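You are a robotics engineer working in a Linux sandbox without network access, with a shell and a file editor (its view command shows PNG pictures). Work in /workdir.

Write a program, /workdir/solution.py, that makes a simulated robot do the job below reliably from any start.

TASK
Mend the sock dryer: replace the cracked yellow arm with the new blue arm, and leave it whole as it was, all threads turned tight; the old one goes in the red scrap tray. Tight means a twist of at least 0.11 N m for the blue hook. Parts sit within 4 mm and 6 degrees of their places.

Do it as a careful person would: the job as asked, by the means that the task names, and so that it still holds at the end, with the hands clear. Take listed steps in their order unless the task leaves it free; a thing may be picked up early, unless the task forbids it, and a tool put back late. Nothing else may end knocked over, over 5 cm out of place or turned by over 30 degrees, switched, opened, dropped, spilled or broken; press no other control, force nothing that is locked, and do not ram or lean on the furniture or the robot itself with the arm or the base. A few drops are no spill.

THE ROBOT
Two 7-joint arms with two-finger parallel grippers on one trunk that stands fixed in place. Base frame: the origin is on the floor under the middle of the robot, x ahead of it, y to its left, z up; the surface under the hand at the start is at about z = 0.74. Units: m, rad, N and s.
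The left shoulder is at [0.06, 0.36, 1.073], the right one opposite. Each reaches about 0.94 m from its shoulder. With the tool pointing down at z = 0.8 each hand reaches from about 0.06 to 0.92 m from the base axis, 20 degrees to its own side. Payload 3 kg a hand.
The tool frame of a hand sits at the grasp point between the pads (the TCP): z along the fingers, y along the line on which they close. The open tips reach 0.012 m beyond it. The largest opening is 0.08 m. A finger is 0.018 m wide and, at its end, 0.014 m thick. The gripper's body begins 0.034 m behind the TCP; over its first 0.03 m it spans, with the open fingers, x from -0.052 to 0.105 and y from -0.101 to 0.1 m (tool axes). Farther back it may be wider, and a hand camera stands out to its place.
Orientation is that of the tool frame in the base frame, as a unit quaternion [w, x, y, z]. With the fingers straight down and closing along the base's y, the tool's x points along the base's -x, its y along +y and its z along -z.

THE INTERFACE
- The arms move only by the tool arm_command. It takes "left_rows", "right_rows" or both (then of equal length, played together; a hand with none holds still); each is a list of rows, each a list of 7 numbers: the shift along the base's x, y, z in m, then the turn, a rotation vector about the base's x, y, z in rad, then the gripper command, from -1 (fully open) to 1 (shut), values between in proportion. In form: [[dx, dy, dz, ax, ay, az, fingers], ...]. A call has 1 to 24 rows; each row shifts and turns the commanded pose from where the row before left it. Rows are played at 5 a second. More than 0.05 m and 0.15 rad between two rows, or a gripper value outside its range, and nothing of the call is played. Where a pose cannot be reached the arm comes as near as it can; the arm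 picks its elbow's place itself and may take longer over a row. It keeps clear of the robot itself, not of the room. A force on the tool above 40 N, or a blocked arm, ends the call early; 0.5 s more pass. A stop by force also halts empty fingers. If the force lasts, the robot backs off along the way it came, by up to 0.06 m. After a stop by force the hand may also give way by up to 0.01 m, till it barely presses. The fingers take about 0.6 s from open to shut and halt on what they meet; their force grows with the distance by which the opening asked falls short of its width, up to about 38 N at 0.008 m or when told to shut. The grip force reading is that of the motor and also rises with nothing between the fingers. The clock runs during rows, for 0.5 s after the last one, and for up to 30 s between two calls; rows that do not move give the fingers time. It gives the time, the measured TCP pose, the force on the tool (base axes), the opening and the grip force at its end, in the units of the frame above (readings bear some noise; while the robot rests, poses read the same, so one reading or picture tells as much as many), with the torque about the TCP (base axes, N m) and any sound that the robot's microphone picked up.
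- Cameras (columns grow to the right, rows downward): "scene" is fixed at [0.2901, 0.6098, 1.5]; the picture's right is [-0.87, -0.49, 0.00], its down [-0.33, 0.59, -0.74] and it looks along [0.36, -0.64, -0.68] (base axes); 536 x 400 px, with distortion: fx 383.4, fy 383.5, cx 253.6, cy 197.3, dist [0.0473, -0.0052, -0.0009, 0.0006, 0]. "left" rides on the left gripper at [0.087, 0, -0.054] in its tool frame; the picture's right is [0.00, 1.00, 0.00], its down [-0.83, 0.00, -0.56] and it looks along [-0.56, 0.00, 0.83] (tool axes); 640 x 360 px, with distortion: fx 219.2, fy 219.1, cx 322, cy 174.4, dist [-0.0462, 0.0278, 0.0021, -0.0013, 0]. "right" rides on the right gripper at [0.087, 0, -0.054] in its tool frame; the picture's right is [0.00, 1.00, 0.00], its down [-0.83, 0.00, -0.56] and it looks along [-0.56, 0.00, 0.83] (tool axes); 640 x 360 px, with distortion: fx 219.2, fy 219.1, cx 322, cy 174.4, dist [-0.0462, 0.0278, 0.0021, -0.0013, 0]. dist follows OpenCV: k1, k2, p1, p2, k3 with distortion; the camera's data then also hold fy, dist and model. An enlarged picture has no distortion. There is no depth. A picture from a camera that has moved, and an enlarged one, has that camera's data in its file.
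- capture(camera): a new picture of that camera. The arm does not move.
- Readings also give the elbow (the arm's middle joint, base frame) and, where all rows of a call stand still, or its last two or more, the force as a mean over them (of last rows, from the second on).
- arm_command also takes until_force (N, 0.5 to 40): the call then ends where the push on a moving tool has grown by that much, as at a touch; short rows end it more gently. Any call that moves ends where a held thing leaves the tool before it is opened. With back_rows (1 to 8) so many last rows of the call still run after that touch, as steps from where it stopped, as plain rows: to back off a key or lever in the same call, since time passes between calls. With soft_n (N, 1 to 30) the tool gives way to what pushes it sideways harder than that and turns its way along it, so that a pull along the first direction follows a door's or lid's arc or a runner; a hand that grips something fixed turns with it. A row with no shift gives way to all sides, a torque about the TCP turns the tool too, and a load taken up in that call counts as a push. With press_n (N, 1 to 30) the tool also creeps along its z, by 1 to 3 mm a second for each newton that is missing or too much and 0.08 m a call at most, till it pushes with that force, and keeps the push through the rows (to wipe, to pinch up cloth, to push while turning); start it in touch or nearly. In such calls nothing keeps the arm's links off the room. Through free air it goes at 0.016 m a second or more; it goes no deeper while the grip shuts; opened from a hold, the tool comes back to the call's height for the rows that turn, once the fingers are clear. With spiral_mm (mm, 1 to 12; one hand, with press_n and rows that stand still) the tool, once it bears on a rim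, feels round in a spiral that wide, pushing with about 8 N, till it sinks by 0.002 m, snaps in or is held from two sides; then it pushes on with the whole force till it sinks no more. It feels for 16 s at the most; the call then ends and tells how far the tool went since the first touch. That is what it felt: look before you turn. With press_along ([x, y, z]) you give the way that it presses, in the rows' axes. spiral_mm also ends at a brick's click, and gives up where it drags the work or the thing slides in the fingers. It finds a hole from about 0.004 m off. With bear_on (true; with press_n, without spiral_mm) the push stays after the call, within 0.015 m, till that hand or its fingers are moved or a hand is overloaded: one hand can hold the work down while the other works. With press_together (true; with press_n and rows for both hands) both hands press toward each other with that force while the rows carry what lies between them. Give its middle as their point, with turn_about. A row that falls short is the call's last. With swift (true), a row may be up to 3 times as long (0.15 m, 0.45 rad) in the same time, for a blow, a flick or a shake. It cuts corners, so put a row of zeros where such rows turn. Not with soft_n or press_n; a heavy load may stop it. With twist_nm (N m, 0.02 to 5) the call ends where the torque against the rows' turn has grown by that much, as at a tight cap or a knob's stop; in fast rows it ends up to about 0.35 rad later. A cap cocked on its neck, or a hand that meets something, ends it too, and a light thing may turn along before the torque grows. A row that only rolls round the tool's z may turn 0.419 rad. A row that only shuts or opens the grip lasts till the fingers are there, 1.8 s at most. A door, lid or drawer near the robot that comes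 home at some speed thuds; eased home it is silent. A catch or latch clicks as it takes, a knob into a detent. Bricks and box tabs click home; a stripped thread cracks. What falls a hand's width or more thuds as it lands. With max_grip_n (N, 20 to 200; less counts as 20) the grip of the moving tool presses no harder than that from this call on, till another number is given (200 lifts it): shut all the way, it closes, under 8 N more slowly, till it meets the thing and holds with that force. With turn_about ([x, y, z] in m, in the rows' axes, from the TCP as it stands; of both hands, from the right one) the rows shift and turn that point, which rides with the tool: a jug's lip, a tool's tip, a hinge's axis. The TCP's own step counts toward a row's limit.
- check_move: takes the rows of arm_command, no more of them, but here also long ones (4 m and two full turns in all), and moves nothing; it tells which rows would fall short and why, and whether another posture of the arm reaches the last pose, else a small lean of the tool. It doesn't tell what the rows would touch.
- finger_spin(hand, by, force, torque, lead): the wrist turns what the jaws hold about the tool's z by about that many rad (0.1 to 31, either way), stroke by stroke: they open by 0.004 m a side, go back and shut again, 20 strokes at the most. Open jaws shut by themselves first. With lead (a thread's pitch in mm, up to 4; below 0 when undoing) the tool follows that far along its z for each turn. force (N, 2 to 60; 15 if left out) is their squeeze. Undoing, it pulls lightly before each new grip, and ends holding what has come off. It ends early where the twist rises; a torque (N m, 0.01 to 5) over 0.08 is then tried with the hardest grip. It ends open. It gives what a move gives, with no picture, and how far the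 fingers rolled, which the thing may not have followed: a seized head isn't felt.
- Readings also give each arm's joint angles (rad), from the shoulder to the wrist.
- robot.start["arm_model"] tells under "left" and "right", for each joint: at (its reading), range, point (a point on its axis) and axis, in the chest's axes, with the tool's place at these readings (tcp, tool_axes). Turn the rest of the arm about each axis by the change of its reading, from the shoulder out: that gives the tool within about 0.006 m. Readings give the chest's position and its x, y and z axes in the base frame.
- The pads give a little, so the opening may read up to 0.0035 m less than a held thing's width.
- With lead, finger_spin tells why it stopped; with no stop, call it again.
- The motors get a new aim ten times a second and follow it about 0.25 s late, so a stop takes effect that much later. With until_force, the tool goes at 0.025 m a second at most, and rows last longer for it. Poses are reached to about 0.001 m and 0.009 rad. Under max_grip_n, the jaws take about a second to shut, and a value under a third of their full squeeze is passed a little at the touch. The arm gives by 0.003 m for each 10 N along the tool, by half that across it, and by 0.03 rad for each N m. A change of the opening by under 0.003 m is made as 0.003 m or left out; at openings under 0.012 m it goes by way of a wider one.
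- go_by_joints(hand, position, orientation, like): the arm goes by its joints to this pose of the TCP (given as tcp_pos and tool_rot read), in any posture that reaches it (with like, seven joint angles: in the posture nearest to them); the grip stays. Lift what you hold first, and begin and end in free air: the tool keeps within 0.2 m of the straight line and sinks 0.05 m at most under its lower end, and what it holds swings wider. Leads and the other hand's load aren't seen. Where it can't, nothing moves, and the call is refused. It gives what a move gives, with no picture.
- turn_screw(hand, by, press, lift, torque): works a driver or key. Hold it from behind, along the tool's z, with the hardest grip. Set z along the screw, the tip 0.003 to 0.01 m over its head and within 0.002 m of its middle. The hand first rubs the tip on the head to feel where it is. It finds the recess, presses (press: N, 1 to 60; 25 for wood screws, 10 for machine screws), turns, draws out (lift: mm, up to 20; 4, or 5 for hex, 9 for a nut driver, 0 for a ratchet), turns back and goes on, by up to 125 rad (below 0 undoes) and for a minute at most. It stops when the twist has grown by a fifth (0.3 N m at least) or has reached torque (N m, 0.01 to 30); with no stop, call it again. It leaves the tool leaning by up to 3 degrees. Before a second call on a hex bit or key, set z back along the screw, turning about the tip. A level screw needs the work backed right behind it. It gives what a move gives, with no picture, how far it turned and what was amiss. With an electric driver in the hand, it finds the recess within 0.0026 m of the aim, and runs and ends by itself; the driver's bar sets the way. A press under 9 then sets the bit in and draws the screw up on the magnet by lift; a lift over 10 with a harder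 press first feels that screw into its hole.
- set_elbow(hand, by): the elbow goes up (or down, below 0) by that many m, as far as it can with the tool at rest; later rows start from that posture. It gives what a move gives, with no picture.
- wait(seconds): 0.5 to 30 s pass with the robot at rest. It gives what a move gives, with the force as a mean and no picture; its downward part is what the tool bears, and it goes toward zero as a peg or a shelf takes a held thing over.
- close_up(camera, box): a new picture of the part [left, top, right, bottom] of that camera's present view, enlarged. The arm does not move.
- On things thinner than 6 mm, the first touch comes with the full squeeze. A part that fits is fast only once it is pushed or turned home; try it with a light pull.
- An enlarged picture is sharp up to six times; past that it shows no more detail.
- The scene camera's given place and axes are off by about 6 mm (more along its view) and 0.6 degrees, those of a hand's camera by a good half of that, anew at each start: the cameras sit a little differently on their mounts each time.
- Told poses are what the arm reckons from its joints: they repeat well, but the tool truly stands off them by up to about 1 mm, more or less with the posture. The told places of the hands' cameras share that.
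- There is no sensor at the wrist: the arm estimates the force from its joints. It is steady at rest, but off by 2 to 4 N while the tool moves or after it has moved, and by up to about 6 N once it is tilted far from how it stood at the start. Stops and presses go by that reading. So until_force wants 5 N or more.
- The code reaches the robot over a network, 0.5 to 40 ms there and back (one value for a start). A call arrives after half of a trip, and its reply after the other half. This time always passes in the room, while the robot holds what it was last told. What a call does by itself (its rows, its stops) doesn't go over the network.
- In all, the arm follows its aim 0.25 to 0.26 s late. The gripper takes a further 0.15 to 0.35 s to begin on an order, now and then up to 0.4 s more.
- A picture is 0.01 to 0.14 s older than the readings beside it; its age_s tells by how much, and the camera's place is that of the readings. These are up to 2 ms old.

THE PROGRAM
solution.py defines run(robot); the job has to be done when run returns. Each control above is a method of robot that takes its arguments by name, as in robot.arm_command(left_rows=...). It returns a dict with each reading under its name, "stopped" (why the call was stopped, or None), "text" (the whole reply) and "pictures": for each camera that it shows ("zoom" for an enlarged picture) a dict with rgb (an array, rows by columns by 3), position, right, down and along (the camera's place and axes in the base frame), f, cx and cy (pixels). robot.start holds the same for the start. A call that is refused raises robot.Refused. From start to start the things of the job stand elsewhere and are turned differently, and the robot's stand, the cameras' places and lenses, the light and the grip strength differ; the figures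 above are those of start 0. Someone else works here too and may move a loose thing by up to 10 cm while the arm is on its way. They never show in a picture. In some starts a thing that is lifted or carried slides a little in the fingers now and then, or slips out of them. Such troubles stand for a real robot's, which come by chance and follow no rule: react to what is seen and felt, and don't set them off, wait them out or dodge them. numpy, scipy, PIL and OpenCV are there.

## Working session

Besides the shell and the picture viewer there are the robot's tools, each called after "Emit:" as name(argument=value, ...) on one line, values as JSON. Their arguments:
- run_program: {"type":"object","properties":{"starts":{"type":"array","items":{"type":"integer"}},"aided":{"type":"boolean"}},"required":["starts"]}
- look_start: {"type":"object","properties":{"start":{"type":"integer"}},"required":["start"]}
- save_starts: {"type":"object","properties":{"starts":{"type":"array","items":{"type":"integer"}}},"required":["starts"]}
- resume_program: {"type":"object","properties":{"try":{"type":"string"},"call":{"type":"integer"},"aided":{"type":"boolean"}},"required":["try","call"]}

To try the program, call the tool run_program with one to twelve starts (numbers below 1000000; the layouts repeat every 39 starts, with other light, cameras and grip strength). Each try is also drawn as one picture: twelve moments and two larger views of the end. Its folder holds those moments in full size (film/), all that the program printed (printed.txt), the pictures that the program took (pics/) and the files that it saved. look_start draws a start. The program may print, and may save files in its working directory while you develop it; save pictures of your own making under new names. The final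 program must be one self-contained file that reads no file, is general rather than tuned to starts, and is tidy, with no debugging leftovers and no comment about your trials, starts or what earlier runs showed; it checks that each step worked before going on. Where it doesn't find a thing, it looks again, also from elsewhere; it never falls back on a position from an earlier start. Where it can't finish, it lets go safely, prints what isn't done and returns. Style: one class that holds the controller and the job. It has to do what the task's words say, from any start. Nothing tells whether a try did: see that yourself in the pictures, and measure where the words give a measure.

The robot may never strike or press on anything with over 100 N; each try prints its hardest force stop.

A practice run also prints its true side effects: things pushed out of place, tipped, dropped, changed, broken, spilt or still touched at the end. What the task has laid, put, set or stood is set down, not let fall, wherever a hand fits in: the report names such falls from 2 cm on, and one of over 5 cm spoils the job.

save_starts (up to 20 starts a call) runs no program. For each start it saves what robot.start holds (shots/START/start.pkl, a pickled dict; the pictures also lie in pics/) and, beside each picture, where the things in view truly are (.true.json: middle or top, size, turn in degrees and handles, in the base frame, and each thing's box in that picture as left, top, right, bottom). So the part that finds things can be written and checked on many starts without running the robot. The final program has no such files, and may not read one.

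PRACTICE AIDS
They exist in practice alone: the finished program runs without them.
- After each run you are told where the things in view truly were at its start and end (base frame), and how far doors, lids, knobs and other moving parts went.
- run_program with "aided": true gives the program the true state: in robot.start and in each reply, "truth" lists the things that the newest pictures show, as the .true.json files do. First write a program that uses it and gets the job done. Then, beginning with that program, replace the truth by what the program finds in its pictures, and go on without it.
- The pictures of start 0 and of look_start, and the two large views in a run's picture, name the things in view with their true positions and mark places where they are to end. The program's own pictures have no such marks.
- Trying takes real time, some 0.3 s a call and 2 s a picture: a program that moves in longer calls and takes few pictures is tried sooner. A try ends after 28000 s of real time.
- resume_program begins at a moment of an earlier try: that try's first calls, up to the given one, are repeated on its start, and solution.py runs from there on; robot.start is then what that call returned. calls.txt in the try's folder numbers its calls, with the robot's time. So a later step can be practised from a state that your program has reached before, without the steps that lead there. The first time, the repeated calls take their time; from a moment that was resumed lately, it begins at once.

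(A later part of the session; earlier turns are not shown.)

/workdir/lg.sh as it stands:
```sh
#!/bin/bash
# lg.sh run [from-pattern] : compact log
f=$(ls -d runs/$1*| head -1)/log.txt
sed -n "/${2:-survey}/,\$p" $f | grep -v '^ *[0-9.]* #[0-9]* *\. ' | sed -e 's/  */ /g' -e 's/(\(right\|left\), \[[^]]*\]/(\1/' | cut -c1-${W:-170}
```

View /workdir/runs/028_start11/film.png

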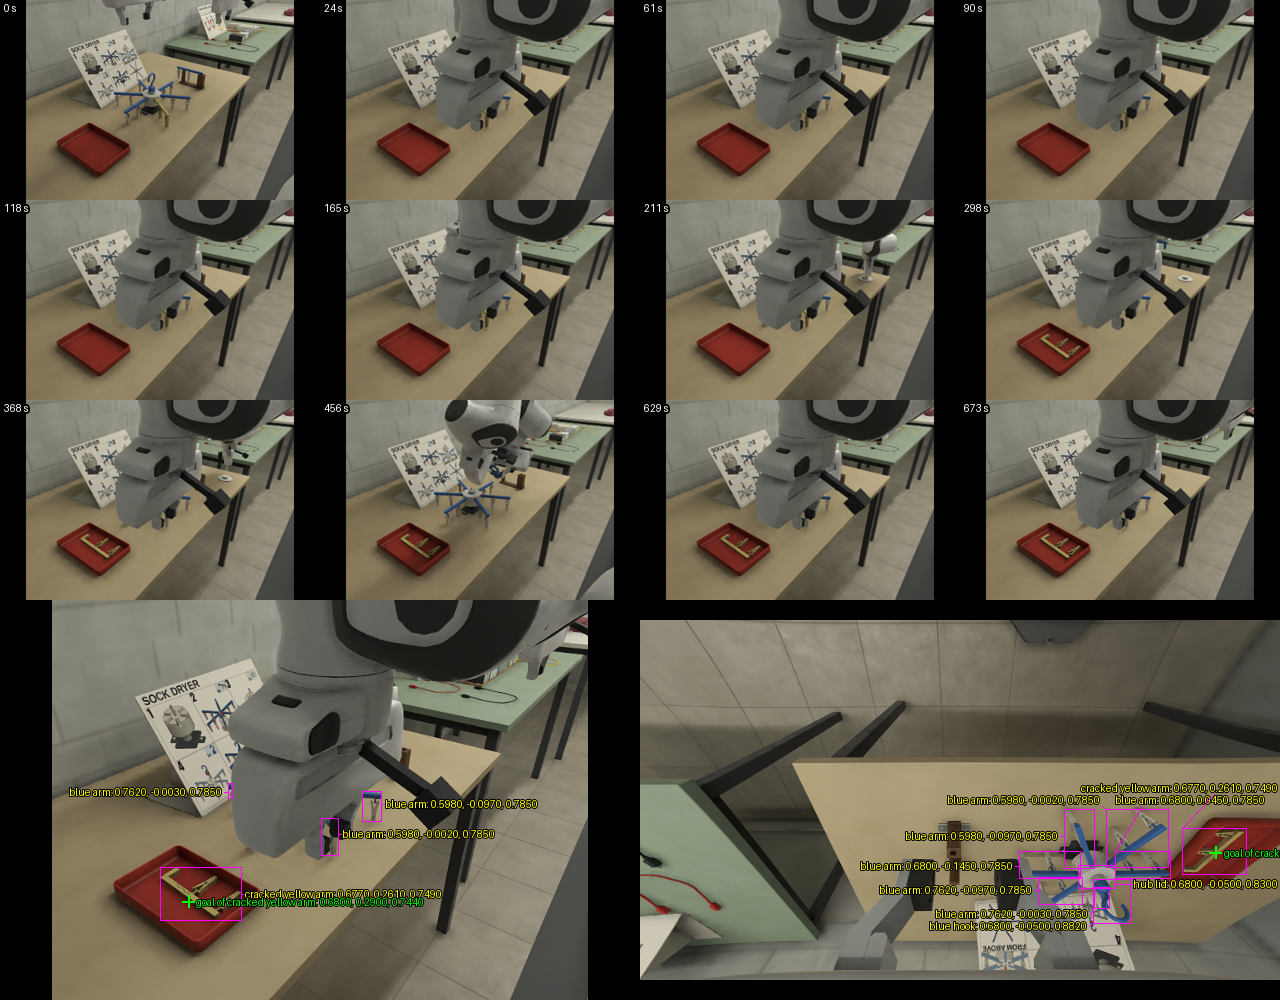

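```bash
cd /workdir && grep -n "STOP" runs/028_start11/log.txt | grep -v "changed by as much" | cut -c1-200; W=175 ./lg.sh 028_start11 '473.1 #313' | grep -v 'TRUTH blue arm\|changed by as much' | sed -n '1,12p;28,80p' | cut -c1-150; ls runs/028_start11/pics | grep zoom.png | tail -12 | tr '\n' ' '
```

```text
58: 165.1 #100      STOP stopped (right hand): the held thing left the tool; the commanded pose is now the measured
180: 346.5 #227      STOP stopped in row 8 (right hand): the held thing left the tool; the commanded pose is now the
281: 501.5 #334        STOP stopped in row 1 (right hand): the force on the tool passed its limit at 40 N (the reading
371: 636.5 #392      STOP stopped in row 17 (right hand): the torque grew by the amount asked; the commanded pose is
406: 657.3 #408      STOP stopped in row 3 (right hand): the torque grew by the amount asked; the commanded pose is 
 473.1 #313 TRUTH blue hook [0.52, 0.132, 0.919] 121.0 2
 473.1 #313 < examine() = ([519.8 132.8 876.0 | -59.6 0.9 0.2], 0.7212) 
 473.1 #313 grip change(tool frame) [0.4 -0.2 -2.8 | -0.0 1.1 0.0] now [519.8 132.8 876.0 | -59.6 0.9 0.2]
 478.9 #316 < feel(left, 5) = 0.0090 tcp [515.9 142.3 814.7 | -60.1 -0.3 -0.6] F[-0.5, -1.6, 0.0] M[0.07, -0.13, -0.1] op 0.0076
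 481.9 #318 < let_go(left) = None tcp [515.8 143.2 864.5 | -60.0 -0.3 -0.6] F[0.8, -0.9, -1.8] M[0.13, 0.19, 0.07] op 0.0238
 481.9 #318 > locate(right, hook)
 488.8 #322 TRUTH blue hook [0.522, 0.133, 0.783] 120.0 0
 488.8 #322 < glance() = ([520.7 132.1 740.2 | -59.9 -0.0 -0.2], 0.9836) 
 488.8 #322 < choose_grip() = (right, ([11.0 0.0 75.0 | -0.0 0.0 180.0], 0.0080)) 
 488.8 #322 > pick_up(right, hook, ([11.0 0.0 75.0 | -0.0 0.0 180.0], 0.0080))
 494.6 #326 < examine() = ([521.0 132.7 739.9 | -59.6 0.1 -0.1], 0.8531) 
 499.0 #332 < settle(right) = None tcp [526.8 123.2 845.3 | 120.2 -0.1 0.2] F[1.4, 1.1, 0.4] M[-0.22, 0.18, 0.07] op 0.0299
 513.3 #341 TEXT ['stops so far: 1, the hardest at 40 N']
 514.2 #342 TEXT ['stops so far: 1, the hardest at 40 N']
 514.9 #342 < settle(right, [-0.0018 -0.0009 0.0764]) = None tcp [676.3 -40.0 939.1 | -69.4 -6.4 0.2] F[0.4, 0.7, 0.5] M[-0.09, 0.25, 0.05] op 0.0076
 514.9 #342 > let_down(right)
 514.9 #343 TEXT ['stops so far: 1, the hardest at 40 N']
 517.0 #344 TEXT ['stops so far: 1, the hardest at 40 N']
 518.1 #344 < feel(right, 6) = 0.0039 tcp [676.0 -39.1 919.9 | -69.4 -6.4 0.4] F[1.7, 0.1, 1.5] M[0.13, 0.29, 0.41] op 0.0076
 518.1 #344 > start_thread(right)
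 518.1 #345 TEXT ['stops so far: 1, the hardest at 40 N']
 520.4 #346 TEXT ['stops so far: 1, the hardest at 40 N']
 522.9 #347 TEXT ['stops so far: 1, the hardest at 40 N']
 523.8 #348 TEXT ['stops so far: 1, the hardest at 40 N']
 525.9 #348 < regrip(right, 3.1416) = None tcp [683.7 -60.0 918.4 | 110.3 0.2 -0.3] F[-1.0, 1.6, 0.5] M[-0.2, 0.11, 0.03] op 0.0079
 525.9 #349 TEXT ['stops so far: 1, the hardest at 40 N']
 529.9 #349 < turn_hook(right, -2.2616, 0.1400) = None tcp [669.5 -46.1 917.7 | -19.3 0.1 -0.2] F[-2.9, -0.7, 5.1] M[-0.15, 0.06, 0.02] op 0.0079
 529.9 #350 TEXT ['stops so far: 1, the hardest at 40 N']
 530.8 #351 TEXT ['stops so far: 1, the hardest at 40 N']
 531.7 #351 < is_fast(right) = True tcp [669.4 -46.1 917.7 | -19.3 0.1 -0.2] F[-2.9, 0.9, 4.1] M[-0.12, 0.07, 0.06] op 0.0079
 531.7 #351 > screw_on(right)
 531.7 #352 TEXT ['stops so far: 1, the hardest at 40 N']
 533.9 #353 TEXT ['stops so far: 1, the hardest at 40 N']
 536.4 #354 TEXT ['stops so far: 1, the hardest at 40 N']
 537.1 #355 TEXT ['stops so far: 1, the hardest at 40 N']
 539.0 #355 < regrip(right, 3.1416) = None tcp [669.5 -45.9 917.8 | 160.4 -0.1 0.0] F[2.1, 2.4, 0.3] M[-0.04, 0.19, 0.0] op 0.0079
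 539.0 #356 TEXT ['stops so far: 1, the hardest at 40 N']
 544.2 #356 < turn_hook(right, -3.1093, 0.1400) = None tcp [690.5 -53.6 917.3 | -18.4 -0.0 -0.2] F[0.9, 3.9, 1.0] M[0.14, 0.53, -0.09] op 0.0076
 544.2 #357 TEXT ['stops so far: 1, the hardest at 40 N']
 546.1 #358 TEXT ['stops so far: 1, the hardest at 40 N']
 548.6 #359 TEXT ['stops so far: 1, the hardest at 40 N']
 549.4 #360 TEXT ['stops so far: 1, the hardest at 40 N']
 551.5 #360 < regrip(right, 3.1416) = None tcp [690.8 -53.6 917.4 | 161.4 -0.2 0.3] F[0.8, 2.1, -0.3] M[-0.2, 0.01, -0.2] op 0.0079
 551.5 #361 TEXT ['stops so far: 1, the hardest at 40 N']
 560.2 #361 < turn_hook(right, -3.1416, 0.1400) = None tcp [668.9 -46.0 916.7 | -18.6 -0.1 -0.3] F[-0.3, 1.8, 0.2] M[-0.04, 0.06, 0.05] op 0.0079
 560.2 #362 TEXT ['stops so far: 1, the hardest at 40 N']
 562.3 #363 TEXT ['stops so far: 1, the hardest at 40 N']
 564.9 #364 TEXT ['stops so far: 1, the hardest at 40 N']
 565.6 #365 TEXT ['stops so far: 1, the hardest at 40 N']
 567.7 #365 < regrip(right, 3.1416) = None tcp [670.1 -46.4 915.4 | 160.8 -0.1 0.1] F[3.9, 3.1, 0.2] M[-0.14, 0.34, -0.08] op 0.0079
 567.7 #366 TEXT ['stops so far: 1, the hardest at 40 N']
 573.2 #366 < turn_hook(right, -3.1166, 0.1400) = None tcp [689.5 -52.9 915.0 | -17.8 0.1 0.2] F[3.8, 6.8, 1.3] M[-0.22, 0.44, 0.04] op 0.0079
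 573.2 #367 TEXT ['stops so far: 1, the hardest at 40 N']
 575.6 #368 TEXT ['stops so far: 1, the hardest at 40 N']
 578.1 #369 TEXT ['stops so far: 1, the hardest at 40 N']
 579.0 #370 TEXT ['stops so far: 1, the hardest at 40 N']
 581.1 #370 < regrip(right, 3.1416) = None tcp [690.5 -53.1 916.3 | 162.1 -0.0 -0.2] F[-0.1, 0.1, 0.5] M[-0.15, 0.22, 0.01] op 0.0079
 581.1 #371 TEXT ['stops so far: 1, the hardest at 40 N']
 586.3 #371 < turn_hook(right, -3.1416, 0.1400) = None tcp [669.5 -46.2 915.7 | -18.3 -0.2 -0.3] F[0.2, 0.4, 0.8] M[0.11, 0.01, 0.07] op 0.0079
 586.3 #372 TEXT ['stops so far: 1, the hardest at 40 N']
 588.2 #373 TEXT ['stops so far: 1, the hardest at 40 N']
 590.8 #374 TEXT ['stops so far: 1, the hardest at 40 N']
 591.5 #375 TEXT ['stops so far: 1, the hardest at 40 N']
 593.4 #375 < regrip(right, 3.1416) = None tcp [669.3 -46.4 914.5 | 161.5 -0.2 0.1] F[3.1, 2.8, 0.9] M[-0.16, 0.39, 0.08] op 0.0079
 593.4 #376 TEXT ['stops so far: 1, the hardest at 40 N']
319_zoom.png 329_zoom.png 330_zoom.png 334_zoom.png 335_zoom.png 339_zoom.png 352_zoom.png 355_zoom.png 369_zoom.png 382_zoom.png 384_zoom.png 468_zoom.png 
```

```bash
cd /workdir && wc -l src/main.py dev.py && cat dev.py
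```

```text
 1552 src/main.py
  100 dev.py
 1652 total


# ======== development hooks (never part of the final file) ========
import functools, time, pickle, traceback
_LOG = open('log.txt', 'w')
_depth = [0]
_J = [None]
def L(*a):
    t = _J[0].now['time'] if _J[0] else 0
    print(f"{t:6.1f} #{_N[0]:<4}" + '  ' * _depth[0], *a, file=_LOG, flush=True)
_N = [0]
def P(T):
    if T is None: return 'None'
    return f"[{T[0,3]*1e3:.1f} {T[1,3]*1e3:.1f} {T[2,3]*1e3:.1f} | {' '.join('%.1f'%v for v in Rotation.from_matrix(T[:3,:3]).as_euler('ZYX',degrees=True))}]"
def F(x):
    if isinstance(x, np.ndarray) and x.shape == (4, 4): return P(x)
    if isinstance(x, np.ndarray): return str(x.round(4)) if x.size < 13 else f'arr{x.shape}'
    if isinstance(x, (float, np.floating)): return f'{x:.4f}'
    if isinstance(x, dict): return 'view'
    if callable(x): return 'f'
    if isinstance(x, (tuple, list)): return '(' + ', '.join(F(v) for v in x) + ')' if len(x) < 7 else f'list{len(x)}'
    return str(x)
def _state(j, hand):
    n = j.now
    return f"tcp {P(j.tool(hand) @ j.DOWN)} F{n[hand+'_contact_force']} M{n[hand+'_moment']} op {n[hand+'_opening']}"
def _trace(name, state=False, args=True, head=True):
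    f = getattr(DryerRepair, name)
    @functools.wraps(f)
    def g(self, *a, **k):
        desc = name + '(' + (', '.join(F(v) for v in a) if args else '') + ')'
        if head: L('>', desc)
        _depth[0] += head
        try: r = f(self, *a, **k)
        except Exception as e:
            _depth[0] -= head; L('!', name, repr(e)); raise
        _depth[0] -= head
        if r is not None or state or not head:
            L('<', name if head else desc, '=', F(r), _state(self, a[0]) if state else '')
        return r
    setattr(DryerRepair, name, g)
for n in 'take_off scrap fit_arm fit_lid fit_hook survey calibrate locate hunt pick_up put_aside put_down line_up find_socket let_down unscrew start_thread screw_on tighten hand_over fetch withdraw'.split(): _trace(n)
for n in 'feel settle turn_hook is_fast regrip let_go twist tip_over'.split(): _trace(n, state=True, head=False)
for n in 'measure_dryer glance recognise free_place choose_grip meeting is_aside is_scrapped is_fitted'.split(): _trace(n, args=False, head=False)
_trace('examine', args=False, head=False)
def _after(name, fn):
    f = getattr(DryerRepair, name)
    def g(self, *a, **k):
        pre = (dict(self.dryer), dict(self.held))
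        r = f(self, *a, **k); fn(self, pre, *a); return r
    setattr(DryerRepair, name, g)
_after('solve_mount', lambda j, pre, h, *a: L('mount', h, P(inv(j.told_mount[h]) @ j.mount[h]), 'dryer', P(j.dryer[h])))
_after('measure_grip', lambda j, pre, h: L('grip change(tool frame)', P(j.held[h][1] @ inv(pre[1][h][1])), 'now', P(j.tool(h) @ j.held[h][1])))
_fit = DryerRepair.fit
_K = [0]
def _fit2(self, models, poses, doubt, reach=0.008):
    x, shares = _fit(self, models, poses, doubt, reach)
    if DRAW in (1, 3):
        for (view, pieces, colour, hiders), pose, sh in zip(models, poses(x), shares):
            im = np.clip(view['rgb'], 0, 255).astype(np.uint8).copy()
            pts, nrm = self.outline(view, pose, pieces, hiders)
            for u in self.pixels(view, apply(pose, pts)):
                cv2.circle(im, tuple(int(v) for v in u * 8), 7, (0, 255, 0), -1, cv2.LINE_AA, 3)
            cv2.putText(im, f'{sh:.2f}', (5, 350), 0, 0.6, (255, 0, 0), 2)
            cv2.imwrite(f'fit_{_N[0]:03d}_{_K[0]:03d}.jpg', im[..., ::-1]); _K[0] += 1
    return x, shares
DryerRepair.fit = _fit2
class _Spy:
    def __init__(s, r): s._r = r; s.start = r.start; s.Refused = r.Refused; s.last = {}
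    def __getattr__(s, n):
        f = getattr(s._r, n)
        def g(**k):
            _N[0] += 1
            try: r = f(**k)
            except s.Refused as e:
                L('REFUSED', n, str(e)[:200]); raise
            if r.get('stopped'): L('STOP', r['stopped'][:90])
            if DRAW > 1 and n == 'arm_command':
                h = 'left' if 'left_rows' in k else 'right'
                L('      .', len(k[h + '_rows']), (np.sum(k[h + '_rows'], 0)[:3] * 1e3).round(1), '->', (np.array(r[h + '_tcp_pos']) * 1e3).round(1), r[h + '_contact_force'], r[h + '_moment'], r[h + '_opening'], h[0], np.round(r[h + '_joint angles'], 2).tolist())
            if DRAW > 1 and n == 'go_by_joints':
                h = k['hand']; L('      . J', np.round(k['position'], 3), '->', (np.array(r[h + '_tcp_pos']) * 1e3).round(1), h[0], np.round(r[h + '_joint angles'], 2).tolist())
            extra = [l for l in r['text'].split('\n') if l and not l.startswith(('left_', 'right_', 'time', 'chest', 'stopped in', 'right joints', 'left joints'))]
            if extra and n not in ('capture', 'close_up'): L('TEXT', extra)
            if n in ('capture', 'close_up') and r.get('truth'):
                tr = r['truth'] if isinstance(r['truth'], list) else r['truth']['things']
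                for t in tr:
                    if 'centre' not in t: continue
                    key = t['name']; val = (t['centre'], t['yaw'], t.get('tilt'))
                    old = s.last.setdefault(key, [])
                    if val not in (old if key == 'blue arm' else old[-1:]):
                        old.append(val); L('   TRUTH', key, *val)
            return r
        return g
def run(robot):
    t0 = time.process_time()
    j = _J[0] = DryerRepair(_Spy(robot))
    try: j.run()
    except Exception as e:
        L(traceback.format_exc()); print('CRASH', repr(e))
    L('cpu', time.process_time() - t0)
```

```bash
cd /workdir && sed -n 1,420p src/main.py
```

```text
"""Mend the sock dryer: swap the cracked yellow arm for the new blue one.

The hook is unscrewed, the hub lid lifted off, the old arm laid in the scrap tray, the new
arm let into its slot, and lid and hook are put back and tightened.  All parts are found by
fitting the outlines of simple solid models to the hand cameras' pictures.
Poses are 4 x 4 matrices; lengths are in m, angles in rad.
"""
import cv2
import numpy as np
from numpy.linalg import inv, norm
from scipy import ndimage
from scipy.spatial import ConvexHull, cKDTree
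from scipy.spatial.transform import Rotation


def frame(shift=(0, 0, 0), turn=(0, 0, 0)):
    """Pose from a shift and a rotation vector or matrix."""
    turn = np.asarray(turn, float)
    pose = np.eye(4)
    pose[:3, :3] = turn if turn.ndim == 2 else cv2.Rodrigues(turn)[0]
    pose[:3, 3] = shift
    return pose


def apply(pose, points):
    return np.asarray(points, float) @ pose[:3, :3].T + pose[:3, 3]


def rotvec(pose):
    return Rotation.from_matrix(pose[:3, :3]).as_rotvec()


def heading(pose):
    """The part of a pose's rotation that is a turn about the vertical."""
    _, _, z, w = Rotation.from_matrix(pose[:3, :3]).as_quat()
    return wrap(2 * np.arctan2(z, w))


def tilt(pose):
    return np.arccos(np.clip(pose[2, 2], -1, 1))


def wrap(angle, period=2 * np.pi):
    return (angle + period / 2) % period - period / 2


def raised(pose, by):
    return frame((0, 0, by)) @ pose


def withdrawn(tool, by):
    return tool @ frame((0, 0, -by))


def middle_of(pieces):
    corners = np.vstack(pieces)
    return (corners.min(0) + corners.max(0)) / 2


def lattice(*spans, step=0.01):
    """Points that fill a box."""
    axes = [np.linspace(a, b, int(np.ceil(abs(b - a) / step)) + 1) for a, b in spans]
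    return np.stack(np.meshgrid(*axes, indexing="ij"), -1).reshape(-1, len(spans))


def filling(pieces):
    """Points that fill convex pieces evenly."""
    corners = np.vstack(pieces)
    points = lattice(*zip(corners.min(0), corners.max(0)), step=0.002)
    inside = [(np.c_[points, np.ones(len(points))] @ ConvexHull(piece).equations.T).max(1) < 0.001 for piece in pieces]
    return points[np.any(inside, axis=0)]


def box(xs, ys, zs, bevel=0.0):
    """Corner points of a box, with rounded edges if a bevel is given."""
    cuts = [(0, 1, 1), (1, 0, 1), (1, 1, 0), (.3, .3, 1), (.3, 1, .3), (1, .3, .3)]
    cuts = bevel * np.array(cuts if bevel else cuts[:1])
    return np.vstack([np.array([x, y, z]) + cuts * (i, j, k)
                      for i, x in zip((1, -1), sorted(xs))
                      for j, y in zip((1, -1), sorted(ys))
                      for k, z in zip((1, -1), sorted(zs))])


def lathe(profile, sides=36):
    """Corner points of a solid of revolution about z; profile holds (radius, z) pairs."""
    a = np.arange(sides) * 2 * np.pi / sides
    return np.vstack([np.c_[r * np.cos(a), r * np.sin(a), np.full(sides, z)] for r, z in profile])


def wire(path, radius):
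    """Convex pieces of a round wire along a path in the x-z plane."""
    path = np.array(path)
    ways = np.gradient(path, axis=0)
    ways /= norm(ways, axis=1)[:, None]
    c, s = radius * np.cos(np.arange(12) * np.pi / 6), radius * np.sin(np.arange(12) * np.pi / 6)
    rings = [np.c_[x - c * dz, s, z + c * dx] for (x, z), (dx, dz) in zip(path, ways)]
    return [np.vstack(rings[i:i + 2]) for i in range(len(rings) - 1)]


class DryerRepair:
    """Robot control, vision and the job."""

    SIDE = {"left": 1, "right": -1}
    DOWN = np.diag([-1.0, 1.0, -1.0, 1.0])
    REACH = 0.795                    # from the shoulder, with the fingers pointing down
    PLAY = 0.022                     # the fingers come to a thing opened this much wider than it is
    # The gripper without its fingers, in the tool's frame: slab, box on its back, camera, wrist.
    BODY = np.vstack([lattice((-0.03, 0.03), (-0.104, 0.104), (-0.1, -0.03)),
                      lattice((-0.054, -0.04), (-0.05, 0.05), (-0.1, -0.036)),
                      lattice((0.04, 0.108), (-0.022, 0.022), (-0.08, -0.04)),
                      lattice((-0.055, 0.055), (-0.08, 0.08), (-0.14, -0.11))])
    TABLE_COLOUR = np.array([136.0, 120.0, 91.0])
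    CELL, CELLS = 0.005, 321         # maps of the table are centred on the dryer

    # The dryer's frame: middle of the hub's top, x along the slot to be mended.
    HUB_HEIGHT, SLOT_START, ARM_SAG = 0.081, 0.016, 0.025
    HUB = lathe([(0.039, -0.05), (0.039, 0.0)], 16)
    STUD = lathe([(0.004, 0.0), (0.004, 0.033)], 8)
    PITCH = 0.00125
    # An arm's frame: top of the bar's inner end, x along the bar.
    BAR = box((0, 0.157), (-0.005, 0.005), (-0.0118, 0), 0.0014)
    TENON = box((0, 0.012), (-0.0048, 0.0048), (-0.038, -0.01), 0.001)
    PEGS = [np.vstack([box((x - half, x + half), (-0.005, 0.005), (z, z)) for half, z in ends])
            for x in (0.0795, 0.144)
            for ends in (((0.0098, -0.021), (0.0048, -0.046)), ((0.0048, -0.046), (0.0035, -0.069)))]
    RACK_HEIGHT = 0.092
    RACK = [box((-0.01, 0.024), (-0.014, 0.014), (-0.092, -0.013)),
            box((0.104, 0.116), (-0.01, 0.01), (-0.092, -0.013)),
            box((-0.012, 0.125), (-0.015, 0.015), (-0.092, -0.085))]
    # Lid, hook and tray have their frames in the middle of their undersides.
    LID_HEIGHT = 0.018
    LID = [lathe([(0.04, 0), (0.04, 0.005)]), lathe([(0.016, 0.005), (0.016, 0.018)], 16)]
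    HOOK = [lathe([(0.015, 0), (0.015, 0.016), (0.0127, 0.0195), (0.006, 0.0223)], 12)] + wire(
        [(0, 0.02), (0, 0.032)] + [(0.021 * np.cos(a), 0.0593 + 0.021 * np.sin(a))
                                   for a in np.radians(np.linspace(-128, -385, 15))], 0.0039)
    TUB = np.vstack([box((-0.102, 0.102), (-0.063, 0.063), (0, 0.004)),
                     box((-0.1115, 0.1115), (-0.067, 0.067), (0.025, 0.028)),
                     box((-0.1055, 0.1055), (-0.073, 0.073), (0.025, 0.028))])
    TRAY = [TUB[:8], TUB[TUB[:, 0] > 0], TUB[TUB[:, 0] < 0], TUB[TUB[:, 1] > 0], TUB[TUB[:, 1] < 0]]
    TRAY_FLOOR = 0.004

    # name: (colour, pieces of that colour, other pieces)
    THINGS = {"hook": ("blue", HOOK, []),
              "lid": ("grey", LID, []),
              "old arm": ("yellow", [BAR, TENON] + PEGS, []),
              "new arm": ("blue", [BAR, TENON], PEGS),
              "tray": ("red", TRAY, [])}

    def __init__(self, robot):
        self.robot = robot
        self.now = robot.start
        self.table = 0.74
        self.jaws = dict.fromkeys(self.SIDE, -1.0)
        self.chest = frame(robot.start["chest position"], np.transpose(robot.start["chest axes"]))
        self.shoulder, self.roll_range, self.told_mount, self.mount, self.gain = {}, {}, {}, {}, {}
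        for hand in self.SIDE:
            model = robot.start["arm_model"][hand]
            self.shoulder[hand] = apply(self.chest, model["point"][0])
            self.roll_range[hand] = np.sort(self.SIDE[hand] * np.array(model["range"][-1]))
            picture = robot.start["pictures"][hand]
            self.told_mount[hand] = inv(self.tool(hand)) @ self.told_camera(picture)
            self.mount[hand] = self.told_mount[hand]
            self.gain[hand] = self.white_balance(picture)
        self.dryer = {}              # hand: the dryer's pose as that hand sees it
        self.pose = {}               # name: last known pose of a thing that is not in a hand
        self.held = {}               # hand: (name, pose of the thing in the tool's frame)
        self.width = {}              # hand: its opening when it took what it holds
        self.lost = set()            # names of things that have fallen and not been seen since
        self.rack = None
        self.map_corner = None
        self.bare = np.zeros((self.CELLS,) * 2)    # votes for each cell's being bare table
        self.hook_seat = None        # the tight hook's pose in the dryer's frame
        self.thread = 0.0            # how far the hook had to be turned to come off
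        self.undone = 0.0            # how far it now is from tight
        self.tight = True

    # ------------------------------------------------------------------ moving

    def tool(self, hand):
        w, x, y, z = self.now[hand + "_tool_rot"]
        return frame(self.now[hand + "_tcp_pos"], Rotation.from_quat([x, y, z, w]).as_matrix())

    def opening(self, hand):
        return self.now[hand + "_opening"]

    def pointing_down(self, place, yaw):
        """Tool pose with the fingers down and the camera looking along yaw."""
        return frame(place, (0, 0, yaw)) @ self.DOWN

    def azimuth(self, hand, place):
        dx, dy = place[:2] - self.shoulder[hand][:2]
        return np.arctan2(dy, dx)

    def stretch(self, hand, pose):
        """How far out the wrist is at this tool pose."""
        return norm(apply(pose, (0, 0, -0.1))[:2] - self.shoulder[hand][:2])

    def roll(self, hand, pose):
        """How far the wrist is turned from the middle of its range at this tool pose."""
        middle = self.azimuth(hand, pose[:3, 3]) + self.roll_range[hand].mean()
        return wrap(heading(pose @ self.DOWN) - middle)

    def posture(self, hand, pose):
        """Joint angles, elbow on top and well inside their ranges, for this tool pose; or None."""
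        if not 0.2 < self.stretch(hand, pose) < self.REACH + 0.04:
            return None
        model, side = self.robot.start["arm_model"][hand], self.SIDE[hand]
        points, axes, limits = (np.array(model[key]) for key in ("point", "axis", "range"))
        goal, end = inv(self.chest) @ pose, frame(model["tcp"], np.transpose(model["tool_axes"]))
        angles = np.array([-side * self.azimuth(hand, pose[:3, 3]), 0.4, 0, 1.8, 0, 1.0,
                           side * (self.roll(hand, pose) + self.roll_range[hand].mean())])
        for _ in range(20):
            link, joints = np.eye(4), []
            for point, axis, turn in zip(points, axes, angles - model["at"]):
                joints.append((apply(link, point), link[:3, :3] @ axis))
                link = link @ frame(point, axis * turn) @ frame(-point)
            tool = link @ end
            miss = np.r_[goal[:3, 3] - tool[:3, 3], 0.2 * rotvec(goal @ inv(tool))]
            if norm(miss) < 0.001:
                angles[6] = limits[6].mean() + wrap(angles[6] - limits[6].mean())
                inside = (angles > limits[:, 0] + 0.15) & (angles < limits[:, 1] - 0.15)
                return angles if inside.all() and angles[3] > 0.6 else None
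            hinges, ways = np.swapaxes(joints, 0, 1)
            slopes = np.c_[np.cross(ways, tool[:3, 3] - hinges), 0.2 * ways]
            slopes[2] = 0
            angles += np.clip(slopes @ np.linalg.solve(slopes.T @ slopes + 1e-4 * np.eye(6), miss), -0.5, 0.5)
        return None

    def can_reach(self, hand, *poses):
        return all(self.posture(hand, pose) is not None for pose in poses)

    def play(self, hand, steps, **options):
        """Play rows of (shift, turn) with the present grip; returns why they stopped, if they did."""
        rows = [[*map(float, step), self.jaws[hand]] for step in steps]
        for first in range(0, len(rows), 24):
            self.now = self.robot.arm_command(**{hand + "_rows": rows[first:first + 24]}, **options)
            if self.now["stopped"]:
                break
        return self.now["stopped"]

    def follow(self, hand, poses, **options):
        poses = [self.tool(hand)] + list(poses)
        return self.play(hand, [np.r_[b[:3, 3] - a[:3, 3], rotvec(b @ inv(a))]
                                for a, b in zip(poses, poses[1:])], **options)

    def line(self, hand, start, goal, step):
        """Poses on a straight line that turn the wrist the way its range allows."""
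        ends = [pose @ self.DOWN for pose in (start, goal)]
        yaws = [heading(end) for end in ends]
        leans = [rotvec(frame(turn=(0, 0, -yaw)) @ end) for yaw, end in zip(yaws, ends)]
        turn = wrap(yaws[1] - yaws[0])
        if abs(turn) > 0.3:
            turn += 2 * np.pi * round((self.roll(hand, goal) - self.roll(hand, start) - turn) / (2 * np.pi))
        shift = goal[:3, 3] - start[:3, 3]
        rows = max(norm(shift) / step, (abs(turn) + norm(leans[1] - leans[0])) / 0.13)
        pace = np.ones(max(1, int(np.ceil(rows))))
        if rows > 2:
            pace = np.r_[0.5, pace, 0.5]
        return [frame(start[:3, 3] + t * shift, (0, 0, yaws[0] + t * turn))
                @ frame(turn=leans[0] + t * (leans[1] - leans[0])) @ self.DOWN
                for t in np.cumsum(pace) / pace.sum()]

    def go(self, hand, goal, step=0.04, **options):
        return self.follow(hand, self.line(hand, self.tool(hand), goal, step), **options)

    def move(self, hand, goal, step=0.04, tolerance=0.006):
        """Move through free air; anything that stops the arm is a fault."""
        for _ in range(3):
            self.go(hand, goal, step)
            self.check_move(hand)
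            if norm(self.tool(hand)[:3, 3] - goal[:3, 3]) < tolerance:
                return
        raise RuntimeError(f"the {hand} hand cannot reach {goal[:3, 3].round(3)}")

    def settle(self, hand, goal, point=(0, 0, 0)):
        """Move, then correct until the given point of the tool is right to a fraction of a mm."""
        self.move(hand, goal)
        for _ in range(5):
            tool = self.tool(hand)
            turn = rotvec(goal @ inv(tool))
            miss = apply(goal, point) - apply(tool, point)
            if norm(miss) < 0.0004 and norm(turn) < 0.01:
                break
            self.play(hand, [0.6 * np.r_[goal[:3, 3] - tool[:3, 3], turn] if norm(turn) >= 0.01
                             else 0.6 * np.r_[miss, 0, 0, 0]])

    def swing(self, hand, goal):
        """Cross over by the joints, so that the arm's posture cannot drift; False if that cannot be done."""
        posture = self.posture(hand, goal)
        if posture is None:
            return False
        x, y, z, w = Rotation.from_matrix(goal[:3, :3]).as_quat().tolist()
        try:
            self.now = self.robot.go_by_joints(hand=hand, position=goal[:3, 3].tolist(),
                                               orientation=[w, x, y, z], like=posture.tolist())
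        except self.robot.Refused:
            return False
        self.check_move(hand)
        return True

    def above(self, hand, pose, height):
        """The pose brought up to this height over the table, and drawn in if it is then out of reach."""
        pose = raised(pose, max(0.0, self.table + height - pose[2, 3]))
        inward = frame(turn=(0, 0, self.azimuth(hand, pose[:3, 3])))[:3, 0] * -0.012
        choices = (frame(k * inward) @ pose for k in range(6))
        return next((choice for choice in choices if self.can_reach(hand, choice)), pose)

    def travel(self, hand, goal):
        """Rise to a height that clears everything, cross over and come down to the goal."""
        start = self.tool(hand)
        way, turn = norm(goal[:2, 3] - start[:2, 3]), norm(rotvec(goal @ inv(start)))
        far = (way > 0.15 or turn > 1.5 or abs(self.roll(hand, goal) - self.roll(hand, start)) > 1.5
               or abs(self.now[hand + "_joint angles"][2]) > 0.7)
        height = 0.25 if far else 0.21
        if way > 0.01 or turn > 0.1:
            if start[2, 3] < self.table + height - 0.005:
                self.move(hand, self.above(hand, start, height), tolerance=0.03)
            over = self.above(hand, goal, height)
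            if not (far and self.swing(hand, over)):
                self.move(hand, over, tolerance=0.03)
        if norm(self.tool(hand) - goal) > 0.02 or norm(self.tool(hand)[:3, 3] - goal[:3, 3]) > 0.003:
            self.move(hand, goal)

    def feel(self, hand, goal, force=8, step=0.004):
        """Go slowly toward the goal until something bears; returns the distance left."""
        left = np.inf
        for _ in range(3):
            stopped = self.go(hand, goal, step, until_force=force)
            self.check_grip(hand)
            before, left = left, norm(self.tool(hand)[:3, 3] - goal[:3, 3])
            if not stopped or before - left < 0.0007:
                break
        return left

    def set_opening(self, hand, width):
        self.jaws[hand] = float(np.clip(1 - width / 0.04, -1, 1))
        self.play(hand, [np.zeros(6)] * 3)

    def check_grip(self, hand):
        """Raise an error if the thing that the hand should hold has left it."""
        if hand in self.held and self.opening(hand) < 0.5 * self.width[hand]:
            name = self.forget(hand)
            self.lost.add(name)
            raise RuntimeError(f"the {name} slipped out of the {hand} hand")

    def check_move(self, hand):
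        self.check_grip(hand)
        if self.now["stopped"]:
            raise RuntimeError(f"the {hand} arm was stopped: {self.now['stopped']}")

    def holder(self, name):
        return next((hand for hand in self.held if self.held[hand][0] == name), None)

    def forget(self, hand):
        """Note that the hand no longer holds its thing; returns the thing's name."""
        name, in_hand = self.held.pop(hand)
        if not self.holder(name):
            self.pose[name] = self.tool(hand) @ in_hand
        return name

    def park(self, hand):
        home = self.pointing_down(np.r_[self.shoulder[hand][:2] + (0.27, 0), self.table + 0.33], 0)
        if norm(self.tool(hand) - home) > 0.03:
            self.travel(hand, home)

    def work_with(self, hand):
        """Take the other hand out of this one's way."""
        self.park(self.other(hand))

    def other(self, hand):
        return "left" if hand == "right" else "right"

    # ------------------------------------------------------------------ pictures

    @staticmethod
    def told_camera(picture):
        axes = np.array([picture["right"], picture["down"], picture["along"]]).T
        return frame(picture["position"], Rotation.from_matrix(axes).as_matrix())

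    def white_balance(self, picture):
        """Colour gains that give the table top, which fills the middle of the view, its usual colour."""
        rows, columns = picture["rgb"].shape[:2]
        patch = cv2.blur(picture["rgb"].astype(np.float32), (5, 5))
        patch = patch[rows // 5:3 * rows // 5, columns // 3:2 * columns // 3].reshape(-1, 3) + 1
        hue = np.log(patch[:, [0, 2]] / patch[:, 1:2])
        trials = hue[::97]
        alike = norm(hue[None, ::7] - trials[:, None], axis=2) < 0.05
        usual = trials[alike.sum(1).argmax()]
        return self.TABLE_COLOUR / np.median(patch[norm(hue - usual, axis=1) < 0.08], axis=0)

    def view(self, hand, picture):
        """A picture without distortion or colour cast, with the tool's pose when it was taken."""
        rgb, f = picture["rgb"], picture["f"]
        seen = np.ones(rgb.shape[:2], np.uint8)
        if "dist" in picture:
            lens = [np.array([[f, 0, picture["cx"]], [0, fy, picture["cy"]], [0, 0, 1]])
                    for fy in (picture["fy"], f)]
            maps = cv2.initUndistortRectifyMap(lens[0], np.array(picture["dist"]), None, lens[1],
                                               seen.shape[::-1], cv2.CV_32FC1)
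            rgb = cv2.remap(rgb, *maps, cv2.INTER_LINEAR, borderMode=cv2.BORDER_REPLICATE)
            seen = cv2.remap(seen, *maps, cv2.INTER_NEAREST)
        seen[max(0, int(picture["cy"] + 0.76 * f)):] = 0
        seen = cv2.erode(seen, np.ones((9, 9), np.uint8), borderValue=0)
        rgb = cv2.GaussianBlur(rgb.astype(np.float32), (0, 0), 0.7) * np.float32(self.gain[hand])
        return {"hand": hand, "rgb": rgb, "seen": seen, "f": f, "centre": np.array([picture["cx"], picture["cy"]]),
                "tool": self.told_camera(picture) @ inv(self.told_mount[hand]),
                "opening": self.opening(hand), "masks": {}}

    def look(self, hand, points=None):
        """Take a picture with a hand's camera; given points, an enlarged one that holds them."""
        if points is None:
            return self.view(hand, self.robot.capture(camera=hand)["pictures"][hand])
        wide = self.robot.start["pictures"][hand]
        size = np.array(wide["rgb"].shape[1::-1])
        lens = {"f": wide["f"], "centre": np.array([wide["cx"], wide["cy"]])}
        pixels = np.clip(self.pixels(lens, apply(inv(self.tool(hand) @ self.mount[hand]), points)), 0, size)
        low, high = pixels.min(0), pixels.max(0)
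        span = size * np.clip(((high - low + 30) / size).max(), 0.2, 0.9)
        corner = np.clip((low + high - span) / 2, 0, size - span)
        reply = self.robot.close_up(camera=hand, box=[int(v) for v in (*corner, *(corner + span))])
```

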